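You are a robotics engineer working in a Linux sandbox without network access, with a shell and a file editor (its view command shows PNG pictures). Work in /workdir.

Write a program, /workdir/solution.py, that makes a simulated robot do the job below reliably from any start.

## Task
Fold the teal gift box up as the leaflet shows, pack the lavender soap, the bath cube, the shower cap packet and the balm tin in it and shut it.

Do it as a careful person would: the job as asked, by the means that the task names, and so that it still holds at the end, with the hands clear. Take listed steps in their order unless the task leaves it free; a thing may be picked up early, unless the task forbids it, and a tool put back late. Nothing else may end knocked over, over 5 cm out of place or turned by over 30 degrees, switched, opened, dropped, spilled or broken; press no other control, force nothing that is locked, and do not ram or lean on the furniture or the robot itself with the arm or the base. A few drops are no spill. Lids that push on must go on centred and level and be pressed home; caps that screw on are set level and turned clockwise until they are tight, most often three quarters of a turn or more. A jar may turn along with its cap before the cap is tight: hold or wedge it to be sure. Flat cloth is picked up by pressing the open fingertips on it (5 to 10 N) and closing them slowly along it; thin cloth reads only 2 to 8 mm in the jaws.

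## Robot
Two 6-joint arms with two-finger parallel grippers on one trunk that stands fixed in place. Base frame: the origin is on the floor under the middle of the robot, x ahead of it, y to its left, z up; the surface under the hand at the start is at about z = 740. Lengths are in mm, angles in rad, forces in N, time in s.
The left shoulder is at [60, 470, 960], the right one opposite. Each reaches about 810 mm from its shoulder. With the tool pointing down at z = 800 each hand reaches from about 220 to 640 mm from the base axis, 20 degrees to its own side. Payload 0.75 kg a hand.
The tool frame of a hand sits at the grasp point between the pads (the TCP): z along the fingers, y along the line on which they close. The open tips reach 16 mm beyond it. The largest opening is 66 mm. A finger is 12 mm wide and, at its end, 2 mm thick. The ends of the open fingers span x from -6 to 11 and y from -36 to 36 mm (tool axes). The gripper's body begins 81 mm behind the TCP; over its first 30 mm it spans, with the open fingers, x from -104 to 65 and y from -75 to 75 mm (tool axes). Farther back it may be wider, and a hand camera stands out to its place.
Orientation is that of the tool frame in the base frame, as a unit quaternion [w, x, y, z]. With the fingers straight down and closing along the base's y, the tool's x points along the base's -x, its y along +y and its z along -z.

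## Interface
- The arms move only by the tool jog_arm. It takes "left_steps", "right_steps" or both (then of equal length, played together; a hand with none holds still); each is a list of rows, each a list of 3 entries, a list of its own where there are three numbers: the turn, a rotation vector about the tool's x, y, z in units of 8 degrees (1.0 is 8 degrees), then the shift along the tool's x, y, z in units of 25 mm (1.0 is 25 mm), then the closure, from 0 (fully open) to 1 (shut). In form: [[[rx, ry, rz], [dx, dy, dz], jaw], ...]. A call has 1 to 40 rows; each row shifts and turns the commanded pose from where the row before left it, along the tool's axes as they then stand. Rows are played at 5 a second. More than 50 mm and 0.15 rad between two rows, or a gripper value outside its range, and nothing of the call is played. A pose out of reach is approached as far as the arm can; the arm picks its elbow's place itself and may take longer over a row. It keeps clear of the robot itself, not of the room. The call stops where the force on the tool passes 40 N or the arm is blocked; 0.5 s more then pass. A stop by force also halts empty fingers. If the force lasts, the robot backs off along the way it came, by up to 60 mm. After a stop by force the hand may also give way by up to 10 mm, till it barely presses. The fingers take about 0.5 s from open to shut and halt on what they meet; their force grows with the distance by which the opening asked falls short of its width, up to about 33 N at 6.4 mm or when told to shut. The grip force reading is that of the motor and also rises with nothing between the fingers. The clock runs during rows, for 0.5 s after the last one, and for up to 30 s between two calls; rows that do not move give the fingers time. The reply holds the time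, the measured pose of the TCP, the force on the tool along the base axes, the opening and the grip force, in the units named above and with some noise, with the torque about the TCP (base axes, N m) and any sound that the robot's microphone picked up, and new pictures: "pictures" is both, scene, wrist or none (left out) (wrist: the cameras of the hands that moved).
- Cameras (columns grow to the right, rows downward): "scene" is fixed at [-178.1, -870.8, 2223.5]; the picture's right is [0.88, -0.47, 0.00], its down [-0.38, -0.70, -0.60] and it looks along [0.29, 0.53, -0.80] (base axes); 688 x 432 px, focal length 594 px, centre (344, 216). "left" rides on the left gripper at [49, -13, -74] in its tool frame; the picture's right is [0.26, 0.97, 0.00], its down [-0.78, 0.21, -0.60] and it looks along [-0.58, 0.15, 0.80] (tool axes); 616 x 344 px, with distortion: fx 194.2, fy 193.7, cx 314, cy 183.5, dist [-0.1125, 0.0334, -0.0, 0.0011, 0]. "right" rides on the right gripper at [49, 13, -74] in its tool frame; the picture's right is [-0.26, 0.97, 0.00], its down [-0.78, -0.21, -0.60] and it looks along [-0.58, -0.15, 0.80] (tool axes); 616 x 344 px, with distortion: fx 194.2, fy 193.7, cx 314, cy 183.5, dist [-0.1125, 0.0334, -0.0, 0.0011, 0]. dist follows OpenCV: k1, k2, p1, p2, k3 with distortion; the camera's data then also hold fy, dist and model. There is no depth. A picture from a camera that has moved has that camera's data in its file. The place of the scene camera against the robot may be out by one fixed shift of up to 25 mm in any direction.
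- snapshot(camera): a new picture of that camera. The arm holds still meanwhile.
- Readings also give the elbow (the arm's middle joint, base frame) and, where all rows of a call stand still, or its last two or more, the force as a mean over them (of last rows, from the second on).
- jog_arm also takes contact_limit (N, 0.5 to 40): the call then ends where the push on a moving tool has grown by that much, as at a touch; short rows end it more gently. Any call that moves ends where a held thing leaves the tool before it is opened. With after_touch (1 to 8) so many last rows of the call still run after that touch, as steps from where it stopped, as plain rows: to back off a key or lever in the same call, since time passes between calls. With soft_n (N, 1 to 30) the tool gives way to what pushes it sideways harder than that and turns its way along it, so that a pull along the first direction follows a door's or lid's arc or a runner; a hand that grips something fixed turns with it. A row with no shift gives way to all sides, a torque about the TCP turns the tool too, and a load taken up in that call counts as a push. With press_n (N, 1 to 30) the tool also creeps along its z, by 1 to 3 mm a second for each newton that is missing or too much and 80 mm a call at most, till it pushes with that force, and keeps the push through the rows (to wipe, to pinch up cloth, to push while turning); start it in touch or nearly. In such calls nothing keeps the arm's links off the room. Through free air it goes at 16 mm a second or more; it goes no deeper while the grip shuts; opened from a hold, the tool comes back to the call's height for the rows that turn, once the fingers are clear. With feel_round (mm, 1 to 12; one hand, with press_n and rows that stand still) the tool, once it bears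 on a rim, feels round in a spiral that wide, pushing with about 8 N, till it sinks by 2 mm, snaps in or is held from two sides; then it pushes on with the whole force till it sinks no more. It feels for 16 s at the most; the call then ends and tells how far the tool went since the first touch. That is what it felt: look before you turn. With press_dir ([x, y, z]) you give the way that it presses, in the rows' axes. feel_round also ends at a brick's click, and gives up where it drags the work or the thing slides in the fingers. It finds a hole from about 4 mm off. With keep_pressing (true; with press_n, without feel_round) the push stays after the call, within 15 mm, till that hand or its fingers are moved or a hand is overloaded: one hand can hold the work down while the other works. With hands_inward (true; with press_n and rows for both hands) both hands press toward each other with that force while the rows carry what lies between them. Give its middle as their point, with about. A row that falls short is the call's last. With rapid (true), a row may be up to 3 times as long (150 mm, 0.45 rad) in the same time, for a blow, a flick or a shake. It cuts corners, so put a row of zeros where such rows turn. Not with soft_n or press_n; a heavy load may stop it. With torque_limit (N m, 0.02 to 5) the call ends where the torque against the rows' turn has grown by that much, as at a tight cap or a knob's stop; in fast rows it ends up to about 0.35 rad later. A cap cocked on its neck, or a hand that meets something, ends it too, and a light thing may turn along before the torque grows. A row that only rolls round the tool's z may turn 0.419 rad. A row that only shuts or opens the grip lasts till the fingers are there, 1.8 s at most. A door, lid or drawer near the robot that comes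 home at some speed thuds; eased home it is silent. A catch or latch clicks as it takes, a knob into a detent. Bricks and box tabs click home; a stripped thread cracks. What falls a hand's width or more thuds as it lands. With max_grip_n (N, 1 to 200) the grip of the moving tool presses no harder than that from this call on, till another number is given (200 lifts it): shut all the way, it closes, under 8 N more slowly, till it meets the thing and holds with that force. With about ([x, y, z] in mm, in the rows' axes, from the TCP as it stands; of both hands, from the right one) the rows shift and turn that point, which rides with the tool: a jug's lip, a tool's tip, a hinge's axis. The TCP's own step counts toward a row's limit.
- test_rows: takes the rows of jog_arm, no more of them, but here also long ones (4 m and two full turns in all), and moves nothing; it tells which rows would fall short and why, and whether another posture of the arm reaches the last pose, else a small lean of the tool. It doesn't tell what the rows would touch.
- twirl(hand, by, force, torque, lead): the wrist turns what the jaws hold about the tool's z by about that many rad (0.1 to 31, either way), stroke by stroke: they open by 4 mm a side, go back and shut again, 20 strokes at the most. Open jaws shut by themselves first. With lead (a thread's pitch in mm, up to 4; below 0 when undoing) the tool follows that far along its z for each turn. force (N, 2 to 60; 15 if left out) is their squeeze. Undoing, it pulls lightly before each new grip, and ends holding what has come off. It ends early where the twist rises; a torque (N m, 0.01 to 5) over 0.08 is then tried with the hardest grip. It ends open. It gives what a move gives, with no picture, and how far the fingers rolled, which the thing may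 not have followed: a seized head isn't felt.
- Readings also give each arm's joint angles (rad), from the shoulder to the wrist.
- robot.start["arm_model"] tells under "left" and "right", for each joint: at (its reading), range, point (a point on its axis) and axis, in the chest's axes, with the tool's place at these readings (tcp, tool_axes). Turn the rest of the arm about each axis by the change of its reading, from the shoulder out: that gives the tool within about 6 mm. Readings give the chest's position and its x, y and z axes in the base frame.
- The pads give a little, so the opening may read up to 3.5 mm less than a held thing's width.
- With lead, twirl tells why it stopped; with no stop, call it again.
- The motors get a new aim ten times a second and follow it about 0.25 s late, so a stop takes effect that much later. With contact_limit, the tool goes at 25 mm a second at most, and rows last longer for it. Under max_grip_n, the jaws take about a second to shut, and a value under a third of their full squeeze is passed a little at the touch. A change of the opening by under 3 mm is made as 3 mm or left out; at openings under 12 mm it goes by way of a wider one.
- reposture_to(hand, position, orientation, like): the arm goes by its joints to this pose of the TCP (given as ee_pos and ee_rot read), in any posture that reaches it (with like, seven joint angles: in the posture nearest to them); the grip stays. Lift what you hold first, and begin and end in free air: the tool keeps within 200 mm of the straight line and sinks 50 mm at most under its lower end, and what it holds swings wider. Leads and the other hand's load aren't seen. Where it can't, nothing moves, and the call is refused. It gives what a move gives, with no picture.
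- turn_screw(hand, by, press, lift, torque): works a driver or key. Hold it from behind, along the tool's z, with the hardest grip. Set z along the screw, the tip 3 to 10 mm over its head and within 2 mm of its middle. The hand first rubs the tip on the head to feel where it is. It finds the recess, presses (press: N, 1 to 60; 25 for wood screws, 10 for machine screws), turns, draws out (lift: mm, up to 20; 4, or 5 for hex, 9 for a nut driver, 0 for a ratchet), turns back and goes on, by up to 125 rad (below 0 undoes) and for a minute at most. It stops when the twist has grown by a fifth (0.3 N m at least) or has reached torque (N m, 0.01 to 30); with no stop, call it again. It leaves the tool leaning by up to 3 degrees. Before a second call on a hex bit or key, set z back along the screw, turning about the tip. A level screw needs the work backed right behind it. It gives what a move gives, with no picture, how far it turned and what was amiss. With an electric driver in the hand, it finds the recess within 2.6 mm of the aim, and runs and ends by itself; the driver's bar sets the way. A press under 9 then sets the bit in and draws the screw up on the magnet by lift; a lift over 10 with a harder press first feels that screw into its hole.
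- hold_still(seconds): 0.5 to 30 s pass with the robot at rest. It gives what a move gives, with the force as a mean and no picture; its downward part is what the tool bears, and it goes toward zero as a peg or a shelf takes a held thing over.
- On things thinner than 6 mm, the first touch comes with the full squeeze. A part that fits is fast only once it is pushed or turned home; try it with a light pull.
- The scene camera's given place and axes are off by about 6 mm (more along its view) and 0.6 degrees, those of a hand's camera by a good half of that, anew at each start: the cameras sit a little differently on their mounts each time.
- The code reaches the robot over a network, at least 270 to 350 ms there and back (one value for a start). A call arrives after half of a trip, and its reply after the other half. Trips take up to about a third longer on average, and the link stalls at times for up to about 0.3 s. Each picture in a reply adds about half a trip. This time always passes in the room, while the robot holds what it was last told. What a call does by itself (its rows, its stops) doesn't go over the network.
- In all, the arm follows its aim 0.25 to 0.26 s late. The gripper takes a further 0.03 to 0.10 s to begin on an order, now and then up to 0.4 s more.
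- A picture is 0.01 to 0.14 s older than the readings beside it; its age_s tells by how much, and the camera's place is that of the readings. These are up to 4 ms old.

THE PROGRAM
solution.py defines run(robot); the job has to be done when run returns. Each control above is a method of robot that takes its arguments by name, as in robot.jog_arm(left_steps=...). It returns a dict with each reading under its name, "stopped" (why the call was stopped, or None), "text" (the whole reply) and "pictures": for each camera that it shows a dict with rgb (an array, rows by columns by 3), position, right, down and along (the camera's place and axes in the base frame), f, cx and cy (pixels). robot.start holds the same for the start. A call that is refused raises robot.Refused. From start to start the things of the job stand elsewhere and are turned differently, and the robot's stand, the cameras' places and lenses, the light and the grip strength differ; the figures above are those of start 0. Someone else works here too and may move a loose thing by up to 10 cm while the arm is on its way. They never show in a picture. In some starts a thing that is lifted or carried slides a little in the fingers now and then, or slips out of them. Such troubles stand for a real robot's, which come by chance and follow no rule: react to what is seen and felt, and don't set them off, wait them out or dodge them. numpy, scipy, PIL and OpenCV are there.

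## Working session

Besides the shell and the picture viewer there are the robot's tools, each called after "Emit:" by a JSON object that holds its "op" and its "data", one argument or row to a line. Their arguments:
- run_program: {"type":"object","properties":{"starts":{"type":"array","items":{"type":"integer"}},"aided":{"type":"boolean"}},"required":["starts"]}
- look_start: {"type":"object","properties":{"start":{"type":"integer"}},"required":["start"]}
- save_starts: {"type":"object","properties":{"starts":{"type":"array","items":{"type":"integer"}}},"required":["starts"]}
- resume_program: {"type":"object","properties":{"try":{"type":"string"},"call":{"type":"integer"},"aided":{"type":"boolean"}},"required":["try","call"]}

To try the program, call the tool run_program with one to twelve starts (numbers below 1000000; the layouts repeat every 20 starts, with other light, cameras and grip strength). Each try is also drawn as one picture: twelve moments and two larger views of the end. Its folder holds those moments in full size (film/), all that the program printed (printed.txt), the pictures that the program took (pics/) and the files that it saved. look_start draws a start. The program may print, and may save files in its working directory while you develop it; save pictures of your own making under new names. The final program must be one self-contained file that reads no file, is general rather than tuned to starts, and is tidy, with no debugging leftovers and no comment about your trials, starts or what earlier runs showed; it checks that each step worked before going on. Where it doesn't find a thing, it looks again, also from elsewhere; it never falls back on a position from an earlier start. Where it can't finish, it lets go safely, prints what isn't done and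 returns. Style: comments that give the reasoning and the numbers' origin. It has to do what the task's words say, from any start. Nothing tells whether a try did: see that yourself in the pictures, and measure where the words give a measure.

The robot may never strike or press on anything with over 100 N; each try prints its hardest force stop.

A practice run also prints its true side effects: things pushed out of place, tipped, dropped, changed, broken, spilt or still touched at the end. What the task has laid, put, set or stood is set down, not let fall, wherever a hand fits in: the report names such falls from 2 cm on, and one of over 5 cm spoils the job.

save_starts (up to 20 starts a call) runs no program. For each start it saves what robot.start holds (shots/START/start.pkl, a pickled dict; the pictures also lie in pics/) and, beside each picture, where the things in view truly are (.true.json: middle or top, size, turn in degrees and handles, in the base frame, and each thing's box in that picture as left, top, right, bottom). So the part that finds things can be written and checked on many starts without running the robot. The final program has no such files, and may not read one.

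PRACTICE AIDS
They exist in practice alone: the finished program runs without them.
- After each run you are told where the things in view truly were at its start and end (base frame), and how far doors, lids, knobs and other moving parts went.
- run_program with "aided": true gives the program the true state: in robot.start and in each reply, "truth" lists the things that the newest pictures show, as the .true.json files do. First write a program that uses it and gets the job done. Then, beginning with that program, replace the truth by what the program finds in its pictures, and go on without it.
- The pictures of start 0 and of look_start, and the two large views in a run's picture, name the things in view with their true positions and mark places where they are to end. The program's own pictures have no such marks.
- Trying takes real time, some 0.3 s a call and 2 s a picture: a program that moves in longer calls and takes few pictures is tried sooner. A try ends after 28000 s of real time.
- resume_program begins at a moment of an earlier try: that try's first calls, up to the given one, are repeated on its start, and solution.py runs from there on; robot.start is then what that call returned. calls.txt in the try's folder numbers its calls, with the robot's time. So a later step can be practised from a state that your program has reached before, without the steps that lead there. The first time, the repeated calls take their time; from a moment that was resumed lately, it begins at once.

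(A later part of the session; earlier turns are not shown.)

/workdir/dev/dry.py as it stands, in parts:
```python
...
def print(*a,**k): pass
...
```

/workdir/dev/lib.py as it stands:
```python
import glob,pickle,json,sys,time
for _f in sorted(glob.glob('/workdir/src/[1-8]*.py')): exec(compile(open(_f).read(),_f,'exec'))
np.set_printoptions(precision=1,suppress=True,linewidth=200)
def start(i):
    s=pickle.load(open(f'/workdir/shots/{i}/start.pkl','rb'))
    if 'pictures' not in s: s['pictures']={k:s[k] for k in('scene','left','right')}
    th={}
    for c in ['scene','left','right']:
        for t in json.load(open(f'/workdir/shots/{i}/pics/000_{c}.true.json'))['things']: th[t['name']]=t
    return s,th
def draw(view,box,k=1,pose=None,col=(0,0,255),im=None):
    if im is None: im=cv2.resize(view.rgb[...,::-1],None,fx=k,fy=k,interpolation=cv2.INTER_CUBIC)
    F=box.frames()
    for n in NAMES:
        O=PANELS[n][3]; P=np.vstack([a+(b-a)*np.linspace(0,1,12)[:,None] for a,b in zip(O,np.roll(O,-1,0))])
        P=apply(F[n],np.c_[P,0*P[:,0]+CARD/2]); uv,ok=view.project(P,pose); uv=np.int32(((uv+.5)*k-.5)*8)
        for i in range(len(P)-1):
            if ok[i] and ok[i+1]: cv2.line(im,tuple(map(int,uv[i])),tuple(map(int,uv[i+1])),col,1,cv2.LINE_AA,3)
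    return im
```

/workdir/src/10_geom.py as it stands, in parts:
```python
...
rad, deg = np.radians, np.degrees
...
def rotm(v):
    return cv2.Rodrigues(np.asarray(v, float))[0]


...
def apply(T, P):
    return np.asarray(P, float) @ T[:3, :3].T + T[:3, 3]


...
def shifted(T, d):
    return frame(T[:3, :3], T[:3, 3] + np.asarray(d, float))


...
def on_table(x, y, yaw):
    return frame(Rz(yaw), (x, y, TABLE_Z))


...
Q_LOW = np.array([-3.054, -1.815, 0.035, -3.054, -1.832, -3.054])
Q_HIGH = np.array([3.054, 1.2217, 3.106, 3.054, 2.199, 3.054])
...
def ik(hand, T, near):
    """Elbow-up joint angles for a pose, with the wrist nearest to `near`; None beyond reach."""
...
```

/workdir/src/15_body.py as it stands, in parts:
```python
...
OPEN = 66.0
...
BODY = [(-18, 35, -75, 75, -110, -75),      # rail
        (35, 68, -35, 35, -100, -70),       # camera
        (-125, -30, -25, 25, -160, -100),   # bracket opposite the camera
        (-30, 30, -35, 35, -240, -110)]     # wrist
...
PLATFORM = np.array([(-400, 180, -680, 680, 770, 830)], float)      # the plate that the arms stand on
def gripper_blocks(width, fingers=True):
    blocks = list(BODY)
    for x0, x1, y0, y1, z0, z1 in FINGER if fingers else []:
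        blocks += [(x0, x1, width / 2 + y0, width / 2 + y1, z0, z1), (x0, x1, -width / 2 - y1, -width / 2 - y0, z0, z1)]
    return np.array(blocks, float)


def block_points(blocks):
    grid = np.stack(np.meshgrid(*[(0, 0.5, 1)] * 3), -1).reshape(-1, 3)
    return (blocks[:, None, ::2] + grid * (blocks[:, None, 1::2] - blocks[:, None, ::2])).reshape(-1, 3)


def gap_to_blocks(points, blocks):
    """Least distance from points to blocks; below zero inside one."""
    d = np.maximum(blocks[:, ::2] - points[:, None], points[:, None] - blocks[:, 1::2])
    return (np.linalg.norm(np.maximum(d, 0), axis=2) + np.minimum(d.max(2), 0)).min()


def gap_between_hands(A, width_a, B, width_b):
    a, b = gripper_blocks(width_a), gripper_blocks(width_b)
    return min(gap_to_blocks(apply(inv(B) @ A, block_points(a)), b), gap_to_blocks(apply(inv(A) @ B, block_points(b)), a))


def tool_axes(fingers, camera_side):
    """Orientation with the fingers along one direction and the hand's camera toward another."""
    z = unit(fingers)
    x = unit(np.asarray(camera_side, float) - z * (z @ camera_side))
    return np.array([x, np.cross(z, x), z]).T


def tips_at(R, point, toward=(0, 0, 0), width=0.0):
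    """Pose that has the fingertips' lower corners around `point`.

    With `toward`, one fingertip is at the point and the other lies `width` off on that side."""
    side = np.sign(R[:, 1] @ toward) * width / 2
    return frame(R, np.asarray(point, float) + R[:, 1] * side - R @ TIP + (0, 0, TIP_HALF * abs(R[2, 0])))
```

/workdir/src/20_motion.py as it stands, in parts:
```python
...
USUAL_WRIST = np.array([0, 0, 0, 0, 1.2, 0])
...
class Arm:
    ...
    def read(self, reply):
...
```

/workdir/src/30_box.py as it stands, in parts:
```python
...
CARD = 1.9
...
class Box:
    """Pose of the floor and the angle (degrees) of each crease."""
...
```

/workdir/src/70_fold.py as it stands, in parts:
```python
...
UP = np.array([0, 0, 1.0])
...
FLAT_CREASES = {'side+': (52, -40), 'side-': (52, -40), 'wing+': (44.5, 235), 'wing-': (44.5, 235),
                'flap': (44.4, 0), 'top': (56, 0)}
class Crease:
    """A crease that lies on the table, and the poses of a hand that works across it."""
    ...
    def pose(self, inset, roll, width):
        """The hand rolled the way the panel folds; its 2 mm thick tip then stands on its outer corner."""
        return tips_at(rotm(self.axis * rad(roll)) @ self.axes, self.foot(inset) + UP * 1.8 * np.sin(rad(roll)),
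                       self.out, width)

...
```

```bash
cd /workdir; cp src/70_fold.py dev/fold_pinch_only.py.txt
cat > dev/t15.py <<'E'
exec(open('/workdir/dev/lib.py').read())
import itertools
class A: pass
def feas(hand,T):
    q=ik(hand,T,USUAL_WRIST)
    return -1 if q is None else 1000*min(np.minimum(q-Q_LOW,Q_HIGH-q)[[0,1,3,4,5]].min(),abs(q[4])-.2)
def axes(toward,lean,flip): return tool_axes(-UP*np.cos(rad(lean))-toward*np.sin(rad(lean)),toward*(-1 if flip else 1))
def work(box,name,hand,lean,flip,place):
    arm=A(); arm.name=hand; FLAT_CREASES[name]=(FLAT_CREASES[name][0],place); c=Crease(box,name,arm,lean); c.axes=axes(c.toward,lean,flip)
    out=[c.pose(12,r,62) for r in (0,30)]; R=rotm(c.axis*rad(-4))@c.axes
    for a in (10,60,110,165): out.append(tips_at(R,c.hinge+rotm(c.axis*rad(a))@c.out*(c.width-(10 if a>20 else -7)),-c.out,OPEN))
    return out+[shifted(out[2],UP*80)]
sy=float(sys.argv[1]); box=Box(on_table(400,sy,np.pi))
for names,hand,other,ys,places in ((('side-','side+'),'left','right',(50,60),(-40,-55)),(('wing-','wing+'),'right','left',(155,170),(235,250)),(('top',),'left','right',(60,),(0,)),(('flap',),'right','left',(155,170),(0,))):
    res=[]
    for y,hl,hf,wl,wf,pl in itertools.product(ys,(15,25,40),(0,1),(0,10),(0,1),places):
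        own=np.array([0,1. if other=='left' else -1,0]); H=tips_at(axes(own,hl,hf),apply(box.pose,(0,y,CARD)))
        low=apply(H,block_points(np.array(BODY,float)))[:,2].min()-740
        if low<15 or feas(other,H)<60: continue
        W=[T for n in names for T in work(box,n,hand,wl,wf,pl)]
        g=min(gap_between_hands(T,OPEN,H,OPEN) for T in W); f=min(feas(hand,T) for T in W); p=min(gap_to_blocks(apply(T,block_points(gripper_blocks(OPEN))),PLATFORM) for T in W)
        if f>40: res.append((round(g),'hold y %d lean %d flip %d low %d feas %d | work lean %d flip %d place %d feas %d plat %d'%(y,hl,hf,low,feas(other,H),wl,wf,pl,f,p)))
    print(names)
    for r in sorted(res)[::-1][:7]: print('  ',*r)
E
python3 dev/t15.py 45
```

```text
('side-', 'side+')
   47 hold y 60 lean 40 flip 0 low 28 feas 344 | work lean 10 flip 1 place -55 feas 150 plat 18
   42 hold y 60 lean 25 flip 1 low 54 feas 404 | work lean 10 flip 1 place -55 feas 150 plat 18
   38 hold y 50 lean 40 flip 0 low 28 feas 343 | work lean 10 flip 1 place -55 feas 150 plat 18
   33 hold y 60 lean 40 flip 0 low 28 feas 344 | work lean 10 flip 1 place -40 feas 97 plat 18
   32 hold y 50 lean 25 flip 1 low 54 feas 384 | work lean 10 flip 1 place -55 feas 150 plat 18
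   27 hold y 60 lean 25 flip 1 low 54 feas 404 | work lean 10 flip 1 place -40 feas 97 plat 18
   25 hold y 60 lean 15 flip 1 low 81 feas 353 | work lean 10 flip 1 place -55 feas 150 plat 18
('wing-', 'wing+')
   21 hold y 155 lean 40 flip 0 low 28 feas 143 | work lean 0 flip 1 place 250 feas 238 plat 29
   11 hold y 170 lean 40 flip 0 low 28 feas 90 | work lean 0 flip 1 place 250 feas 238 plat 29
   11 hold y 155 lean 40 flip 0 low 28 feas 143 | work lean 0 flip 1 place 235 feas 268 plat 29
   1 hold y 170 lean 40 flip 0 low 28 feas 90 | work lean 0 flip 1 place 235 feas 268 plat 29
   -18 hold y 170 lean 40 flip 0 low 28 feas 90 | work lean 0 flip 0 place 235 feas 278 plat 29
   -23 hold y 170 lean 40 flip 0 low 28 feas 90 | work lean 0 flip 0 place 250 feas 248 plat 29
   -23 hold y 155 lean 40 flip 0 low 28 feas 143 | work lean 0 flip 0 place 250 feas 248 plat 29
('top',)
   39 hold y 60 lean 40 flip 0 low 28 feas 344 | work lean 0 flip 1 place 0 feas 371 plat 93
   39 hold y 60 lean 40 flip 0 low 28 feas 344 | work lean 0 flip 0 place 0 feas 361 plat 154
   37 hold y 60 lean 40 flip 0 low 28 feas 344 | work lean 10 flip 0 place 0 feas 338 plat 135
   35 hold y 60 lean 40 flip 0 low 28 feas 344 | work lean 10 flip 1 place 0 feas 328 plat 72
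   23 hold y 60 lean 25 flip 1 low 54 feas 404 | work lean 0 flip 1 place 0 feas 371 plat 93
   23 hold y 60 lean 25 flip 1 low 54 feas 404 | work lean 0 flip 0 place 0 feas 361 plat 154
   22 hold y 60 lean 25 flip 1 low 54 feas 404 | work lean 10 flip 1 place 0 feas 328 plat 72
('flap',)
   -9 hold y 155 lean 40 flip 0 low 28 feas 143 | work lean 10 flip 1 place 0 feas 252 plat 72
   -9 hold y 155 lean 40 flip 0 low 28 feas 143 | work lean 10 flip 0 place 0 feas 263 plat 135
   -9 hold y 155 lean 40 flip 0 low 28 feas 143 | work lean 0 flip 1 place 0 feas 370 plat 93
   -9 hold y 155 lean 40 flip 0 low 28 feas 143 | work lean 0 flip 0 place 0 feas 484 plat 154
   -19 hold y 170 lean 40 flip 0 low 28 feas 90 | work lean 10 flip 1 place 0 feas 252 plat 72
   -22 hold y 170 lean 40 flip 0 low 28 feas 90 | work lean 10 flip 0 place 0 feas 263 plat 135
   -22 hold y 170 lean 40 flip 0 low 28 feas 90 | work lean 0 flip 1 place 0 feas 370 plat 93
```

```bash
cd /workdir && wc -l src/*.py dev/*.py
```

```text
   168 src/10_geom.py
    53 src/15_body.py
   181 src/20_motion.py
   107 src/30_box.py
   161 src/40_vision.py
    58 src/50_calib.py
    53 src/60_eyes.py
   195 src/70_fold.py
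     7 dev/cache.py
     1 dev/cal.py
    57 dev/common.py
    40 dev/dry.py
    50 dev/exp1.py
    18 dev/exp10.py
    31 dev/exp11.py
    27 dev/exp12.py
    17 dev/exp13.py
    35 dev/exp14.py
    24 dev/exp2.py
    21 dev/exp3.py
    20 dev/exp4.py
     3 dev/exp5.py
    19 dev/exp6.py
    17 dev/exp7.py
    20 dev/exp8.py
    24 dev/exp9.py
    53 dev/kin.py
    19 dev/lib.py
    12 dev/mont.py
    24 dev/plot.py
    16 dev/sheet.py
    33 dev/t1.py
    13 dev/t10.py
    13 dev/t11.py
     6 dev/t12.py
     6 dev/t13.py
    17 dev/t14.py
    24 dev/t15.py
    23 dev/t2.py
    14 dev/t3.py
    69 dev/t4.py
    29 dev/t5.py
    31 dev/t6.py
    21 dev/t7.py
     9 dev/t8.py
    12 dev/t9.py
  1851 total
```

```bash
cd /workdir && cat src/10_geom.py src/15_body.py src/20_motion.py
```

```text
import numpy as np
import cv2
from scipy.optimize import least_squares
from scipy.spatial.transform import Rotation

rad, deg = np.radians, np.degrees
HANDS = ('left', 'right')
TABLE_Z = 740.0


class Failed(Exception):
    """A step could not be done; the text says which."""


# --------------------------------------------------------------------------
# Rigid transforms (4 x 4, mm)
# --------------------------------------------------------------------------
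def Rx(a):
    c, s = np.cos(a), np.sin(a)
    return np.array([[1, 0, 0], [0, c, -s], [0, s, c]])


def Ry(a):
    c, s = np.cos(a), np.sin(a)
    return np.array([[c, 0, s], [0, 1, 0], [-s, 0, c]])


def Rz(a):
    c, s = np.cos(a), np.sin(a)
    return np.array([[c, -s, 0], [s, c, 0], [0, 0, 1]])


def rotm(v):
    return cv2.Rodrigues(np.asarray(v, float))[0]


def rotvec(R):
    return Rotation.from_matrix(R).as_rotvec()


def frame(R=None, p=(0, 0, 0)):
    T = np.eye(4)
    T[:3, 3] = p
    if R is not None:
        T[:3, :3] = R
    return T


def inv(T):
    return frame(T[:3, :3].T, -T[:3, :3].T @ T[:3, 3])


def apply(T, P):
    return np.asarray(P, float) @ T[:3, :3].T + T[:3, 3]


def twist(x):
    """Small motion from six numbers: turn (mrad), shift (mm)."""
    return frame(rotm(np.asarray(x[:3]) / 1000), x[3:6])


def untwist(T):
    return np.r_[rotvec(T[:3, :3]) * 1000, T[:3, 3]]


def shifted(T, d):
    return frame(T[:3, :3], T[:3, 3] + np.asarray(d, float))


def blend(A, B, u):
    R = A[:3, :3] @ rotm(rotvec(A[:3, :3].T @ B[:3, :3]) * u)
    return frame(R, A[:3, 3] + (B[:3, 3] - A[:3, 3]) * u)


def apart(A, B):
    """Distance (mm) and angle (rad) between two poses."""
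    cos = (np.trace(A[:3, :3].T @ B[:3, :3]) - 1) / 2
    return np.linalg.norm(A[:3, 3] - B[:3, 3]), np.arccos(np.clip(cos, -1, 1))


def unit(v):
    v = np.asarray(v, float)
    return v / (np.linalg.norm(v, axis=-1, keepdims=True) + 1e-12)


def wrap(a):
    return (a + np.pi) % (2 * np.pi) - np.pi


def yaw_of(T):
    return np.arctan2(T[1, 0], T[0, 0])


def on_table(x, y, yaw):
    return frame(Rz(yaw), (x, y, TABLE_Z))


# --------------------------------------------------------------------------
# Arm kinematics.  Lengths and ranges are those of robot.start["arm_model"],
# turned back to zero angles; the unused third joint is left out.
# --------------------------------------------------------------------------
UPPER_ARM = np.array([59.5, 0, 300.0])
FOREARM, WRIST_TO_TCP = 300.0, 199.8
Q_LOW = np.array([-3.054, -1.815, 0.035, -3.054, -1.832, -3.054])
Q_HIGH = np.array([3.054, 1.2217, 3.106, 3.054, 2.199, 3.054])
SHOULDER = {'left': np.array([60.0, 470, 960]), 'right': np.array([60.0, -470, 960])}
JOINT_SIGN = {'left': np.array([-1, 1, 1, -1, 1, -1]), 'right': np.ones(6)}
DOWN = np.diag([-1.0, 1, -1])


def chain(hand, q):
    """A point on each joint's axis, the axes, and the tool's pose."""
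    R0 = Rz(q[0])
    R1 = R0 @ Ry(q[1])
    R2 = R1 @ Ry(q[2])
    R3 = R2 @ Rz(q[3])
    R4 = R3 @ Ry(q[4])
    R5 = R4 @ Rz(q[5])
    S = SHOULDER[hand]
    E = S + R1 @ UPPER_ARM
    W = E + R2[:, 2] * FOREARM
    axes = np.array([R0[:, 2], R0[:, 1], R0[:, 1], R2[:, 2], R3[:, 1], R4[:, 2]])
    return np.array([S, S, E, W, W, W]), axes, frame(R5, W + R5[:, 2] * WRIST_TO_TCP)


def fk(hand, q):
    return chain(hand, q)[2]


def levers(hand, q):
    """Motion of the TCP (mm) per rad of each joint, 3 x 6."""
    points, axes, T = chain(hand, q)
    return np.cross(axes, T[:3, 3] - points).T


def ik(hand, T, near):
    """Elbow-up joint angles for a pose, with the wrist nearest to `near`; None beyond reach."""
    W = T[:3, 3] - WRIST_TO_TCP * T[:3, 2] - SHOULDER[hand]
    r = np.hypot(W[0], W[1])
    upper, kink = np.hypot(UPPER_ARM[0], UPPER_ARM[2]), np.arctan2(UPPER_ARM[0], UPPER_ARM[2])
    cos = (r * r + W[2] ** 2 - upper ** 2 - FOREARM ** 2) / (2 * upper * FOREARM)
    if abs(cos) > 1:
        return None
    bend = np.arccos(cos)
    q0 = np.arctan2(W[1], W[0])
    q1 = np.arctan2(r, W[2]) - np.arctan2(FOREARM * np.sin(bend), upper + FOREARM * cos) - kink
    M = (Rz(q0) @ Ry(q1 + bend + kink)).T @ T[:3, :3]
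    a, b, c = np.arctan2(M[1, 2], M[0, 2]), np.arccos(np.clip(M[2, 2], -1, 1)), np.arctan2(M[2, 1], -M[2, 0])
    wrists = [near[3:] + wrap(np.array(w) - near[3:]) for w in ([a, b, c], [a + np.pi, -b, c + np.pi])]
    return np.r_[q0, q1, bend + kink, min(wrists, key=lambda w: np.abs(w - near[3:]).sum())]


def in_range(q, margin=0.0):
    return q is not None and bool(np.all(q >= Q_LOW + margin) and np.all(q <= Q_HIGH - margin))


def gravity_torque(hand, q):
    """Rough load on each joint (N m) from typical link masses (kg); it sets friction and sag."""
    points, axes, T = chain(hand, q)
    S, E, W = points[1:4]
    links = [(0.8, S + (E - S) * 0.7, 1), (0.32, E + (W - E) * 0.35, 2), (0.41, E + (W - E) * 0.83, 3),
             (0.12, W + T[:3, 2] * 45, 4), (0.85, W + T[:3, 2] * 105 - T[:3, 0] * 25, 5)]
    torque = np.zeros(6)
    for mass, centre, last in links:
        arm = (centre - points)[:last + 1]
        torque[:last + 1] += 9.81e-3 * mass * (arm[:, 0] * axes[:last + 1, 1] - arm[:, 1] * axes[:last + 1, 0])
    return torque



# --------------------------------------------------------------------------
# The gripper's shape, as blocks (x0, x1, y0, y1, z0, z1) in the tool frame.
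# Sizes are the stated ones, filled in from pictures of one hand by the other.
# --------------------------------------------------------------------------
OPEN = 66.0
TIP = np.array([2.5, 0, 15.7])      # middle of the line between the fingertips
TIP_HALF = 4.5                      # half the width of a fingertip
BODY = [(-18, 35, -75, 75, -110, -75),      # rail
        (35, 68, -35, 35, -100, -70),       # camera
        (-125, -30, -25, 25, -160, -100),   # bracket opposite the camera
        (-30, 30, -35, 35, -240, -110)]     # wrist
FINGER = [(-3, 8, 0, 4, 8, 15.7), (-8, 13, 0, 9, -5, 8), (-15, 20, 0, 16, -22, -5), (-27, 32, 0, 27, -75, -22)]
PLATFORM = np.array([(-400, 180, -680, 680, 770, 830)], float)      # the plate that the arms stand on


def gripper_blocks(width, fingers=True):
    blocks = list(BODY)
    for x0, x1, y0, y1, z0, z1 in FINGER if fingers else []:
        blocks += [(x0, x1, width / 2 + y0, width / 2 + y1, z0, z1), (x0, x1, -width / 2 - y1, -width / 2 - y0, z0, z1)]
    return np.array(blocks, float)


def block_points(blocks):
    grid = np.stack(np.meshgrid(*[(0, 0.5, 1)] * 3), -1).reshape(-1, 3)
    return (blocks[:, None, ::2] + grid * (blocks[:, None, 1::2] - blocks[:, None, ::2])).reshape(-1, 3)


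def gap_to_blocks(points, blocks):
    """Least distance from points to blocks; below zero inside one."""
    d = np.maximum(blocks[:, ::2] - points[:, None], points[:, None] - blocks[:, 1::2])
    return (np.linalg.norm(np.maximum(d, 0), axis=2) + np.minimum(d.max(2), 0)).min()


def gap_between_hands(A, width_a, B, width_b):
    a, b = gripper_blocks(width_a), gripper_blocks(width_b)
    return min(gap_to_blocks(apply(inv(B) @ A, block_points(a)), b), gap_to_blocks(apply(inv(A) @ B, block_points(b)), a))


def tool_axes(fingers, camera_side):
    """Orientation with the fingers along one direction and the hand's camera toward another."""
    z = unit(fingers)
    x = unit(np.asarray(camera_side, float) - z * (z @ camera_side))
    return np.array([x, np.cross(z, x), z]).T


def tips_at(R, point, toward=(0, 0, 0), width=0.0):
    """Pose that has the fingertips' lower corners around `point`.

    With `toward`, one fingertip is at the point and the other lies `width` off on that side."""
    side = np.sign(R[:, 1] @ toward) * width / 2
    return frame(R, np.asarray(point, float) + R[:, 1] * side - R @ TIP + (0, 0, TIP_HALF * abs(R[2, 0])))


# --------------------------------------------------------------------------
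# Motion.  All poses here are true ones: the readings plus the joint offsets
# that the calibration finds.
# --------------------------------------------------------------------------
STIFFNESS = np.array([43.0, 265, 227, 10, 37, 10])     # N m / rad of the joints
ROW_TIME = 0.2
USUAL_WRIST = np.array([0, 0, 0, 0, 1.2, 0])
NO_LOAD = np.zeros(6)


class Stopped(Failed):
    """The robot cut a move short."""


class Arm:
    def __init__(self, name, reply):
        self.name = name
        self.side = np.sign(SHOULDER[name][1])
        self.offset = np.zeros(6)       # true minus read joint angles
        self.mount = np.eye(4)          # true camera against the camera as given
        self.trim = np.zeros(6)         # learnt rest error of the joints
        self.read(reply)
        self.opening = OPEN             # what the fingers were last told
        self.forget_aim()

    def forget_aim(self):
        """After a stop the motors' aim is only known to lie near the readings."""
        self.aim, self.goal, self.load, self.aim_known = self.q.copy(), self.pose, NO_LOAD, False

    def read(self, reply):
        coarse = np.array(reply[self.name + '_joint angles'])[[0, 1, 3, 4, 5, 6]] * JOINT_SIGN[self.name]
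        # The position is given more finely than the angles, so it corrects them.
        J = levers(self.name, coarse)
        miss = np.array(reply[self.name + '_ee_pos']) - fk(self.name, coarse)[:3, 3]
        self.q = coarse + J.T @ np.linalg.solve(J @ J.T + 1e4 * np.eye(3), miss)
        self.width = reply[self.name + '_width']
        self.felt = np.array(reply[self.name + '_ft_force'])

    @property
    def pose(self):
        return fk(self.name, self.q + self.offset)

    def joints(self, T, near=None):
        """Joint readings at which the tool truly has pose T."""
        q = ik(self.name, T, (self.q if near is None else near) + self.offset)
        return None if q is None else q - self.offset

    def aim_for(self, q, way, load):
        """The aim that brings the soft joints to q, moving in direction `way` (-1..1 each), under a load.

        Sag and dead band (mrad) were fitted to the rest errors after free moves."""
        g = gravity_torque(self.name, q)
        sag = np.array([0, 2.7 * g[1] + 1, 4, 8.5 * g[3], 4 * g[4], 0]) / 1000
        band = np.array([2.5, 6.5 + 1.5 * abs(g[1]), 7.5, 3.3, 5.2, 5]) / 1000
        points, axes, T = chain(self.name, q + self.offset)
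        torque = np.cross(axes, T[:3, 3] - points) @ load[:3] + axes @ load[3:]
        return np.clip(q - sag - self.trim + way * band + torque / 1000 / STIFFNESS, Q_LOW + 0.003, Q_HIGH - 0.003)


class Path:
    """Way points for one hand; a step is (pose, opening, load), and one step makes one row."""

    def __init__(self, arm):
        self.arm = arm
        self.steps = []
        self.end = (arm.goal, arm.opening, arm.load)

    def to(self, T=None, speed=60.0, opening=None, push=None, at=None, rows=None):
        """Straight on to T, at `speed` mm/s (a rad of turn counts as 200 mm).

        `push` is the force (N) that the hand is to put on the work by then, at the point `at`."""
        A, opening0, load0 = self.end
        T = A if T is None else T
        opening = opening0 if opening is None else opening
        load = load0
        if push is not None:
            lever = T[:3, :3] @ TIP if at is None else at - T[:3, 3]
            load = np.r_[np.zeros(3) + push, np.cross(lever, np.zeros(3) + push)]
        length, angle = apart(A, T)
        n = rows or max(1, int(np.ceil(max(length, 200 * angle) / (speed * ROW_TIME))))
        for u in np.arange(1, n + 1) / n:
            self.steps.append((blend(A, T, u), opening0 + (opening - opening0) * u, load0 + (load - load0) * u))
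        self.end = self.steps[-1]
        return self

    def by(self, shift, speed=60.0, **more):
        return self.to(shifted(self.end[0], shift), speed, **more)

    def wait(self, rows):
        return self.to(rows=rows)

    def swing(self, T, opening=None, speed=170.0):
        """On to T along a line that is straight in the joints, for long moves in free air."""
        arm = self.arm
        q0, q1 = ik(arm.name, self.end[0], arm.q), ik(arm.name, T, USUAL_WRIST)
        if q1 is None:
            raise Failed('the %s hand cannot reach %s' % (arm.name, T[:3, 3].round()))
        n = int(np.abs((q1 - q0) * [550, 550, 400, 200, 200, 150]).max() / (speed * ROW_TIME)) + 1
        for u in np.arange(1, n + 1) / n:
            self.to(fk(arm.name, q0 + (q1 - q0) * u), opening=opening, push=0, rows=1)
        return self


class Rig:
    def __init__(self, robot):
        self.robot = robot
        self.reply = robot.start
        self.arms = {h: Arm(h, robot.start) for h in HANDS}

    def take(self, reply):
        self.reply = reply
        for arm in self.arms.values():
            arm.read(reply)

    def regain_aim(self, arm):
        """Rows count from the motors' aim; one absolute move, in free air, makes it known."""
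        if not arm.aim_known:
            T = fk(arm.name, arm.aim)
            x, y, z, w = Rotation.from_matrix(T[:3, :3]).as_quat()
            like = np.insert(arm.aim * JOINT_SIGN[arm.name], 2, 0.0)
            self.take(self.robot.reposture_to(hand=arm.name, position=T[:3, 3].tolist(), orientation=[w, x, y, z],
                                              like=like.tolist()))
            arm.aim_known = True

    def aims(self, path, rows):
        """Joint aims and openings for a path, drawn out to `rows` rows."""
        arm = path.arm
        steps = path.steps + [path.end] * (rows - len(path.steps))
        q, way, out = arm.q, np.zeros(6), []
        for T, opening, load in steps:
            new = arm.joints(T, q)
            if not in_range(new):
                raise Failed('the %s hand cannot reach %s' % (arm.name, T[:3, 3].round()))
            way = np.clip(way + (new - q) / 0.002, -1, 1)
            q = new
            out.append((arm.aim_for(q, way, load), opening))
        # Two rows let the joints arrive; the last takes the friction lead off, so they do not creep on.
        return out + [out[-1]] * 2 + [(arm.aim_for(q, 0, load), opening)], q, way

    def play(self, *paths, learn=False, **options):
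        """Play paths of one or both hands together."""
        rows = max(len(p.steps) for p in paths)
        plans = [self.aims(p, rows) for p in paths]
        table = []      # per row, the row of each hand
        last = [p.arm.aim for p in paths]
        for k in range(rows + 3):
            new = [plan[0][k] for plan in plans]
            moves = [apart(fk(p.arm.name, a), fk(p.arm.name, b)) for p, a, (b, _) in zip(paths, last, new)]
            parts = int(max(max(d / 45, a / 0.135) for d, a in moves)) + 1     # limits of one row
            for i in range(parts):
                line = []
                for p, a, (b, opening) in zip(paths, last, new):
                    D = inv(fk(p.arm.name, a + (b - a) * i / parts)) @ fk(p.arm.name, a + (b - a) * (i + 1) / parts)
                    line.append([(deg(rotvec(D[:3, :3])) / 8).tolist(), (D[:3, 3] / 25).tolist(),
                                 float(np.clip(1 - opening / OPEN, 0, 1))])
                table.append(line)
            last = [b for b, _ in new]
        for part in np.array_split(np.arange(len(table)), (len(table) + 39) // 40):
            steps = {p.arm.name + '_steps': [table[k][i] for k in part] for i, p in enumerate(paths)}
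            self.take(self.robot.jog_arm(**steps, **options))
            if self.reply['stopped'] or any('out of reach' in key for key in self.reply):
                for p in paths:
                    p.arm.forget_aim()
                    p.arm.opening = p.arm.width
                raise Stopped('a move was cut short: %s' % (self.reply['stopped'] or 'out of reach'))
        for p, (aims, q, way) in zip(paths, plans):
            arm = p.arm
            arm.aim = aims[-1][0]
            arm.goal, arm.opening, arm.load = p.end
            if learn:
                arm.trim += 0.2 * np.clip(arm.q - q, -0.01, 0.01) * (np.abs(way) > 0.99)

    def settle(self, *arms, within=1.2, tries=4):
        """Nudge hands that stand in free air until the readings are on the goal."""
        for _ in range(tries):
            off = [a for a in arms if apart(a.pose, a.goal)[0] > within]
            if not off:
                break
            self.play(*[Path(a).wait(1) for a in off], learn=True)
```

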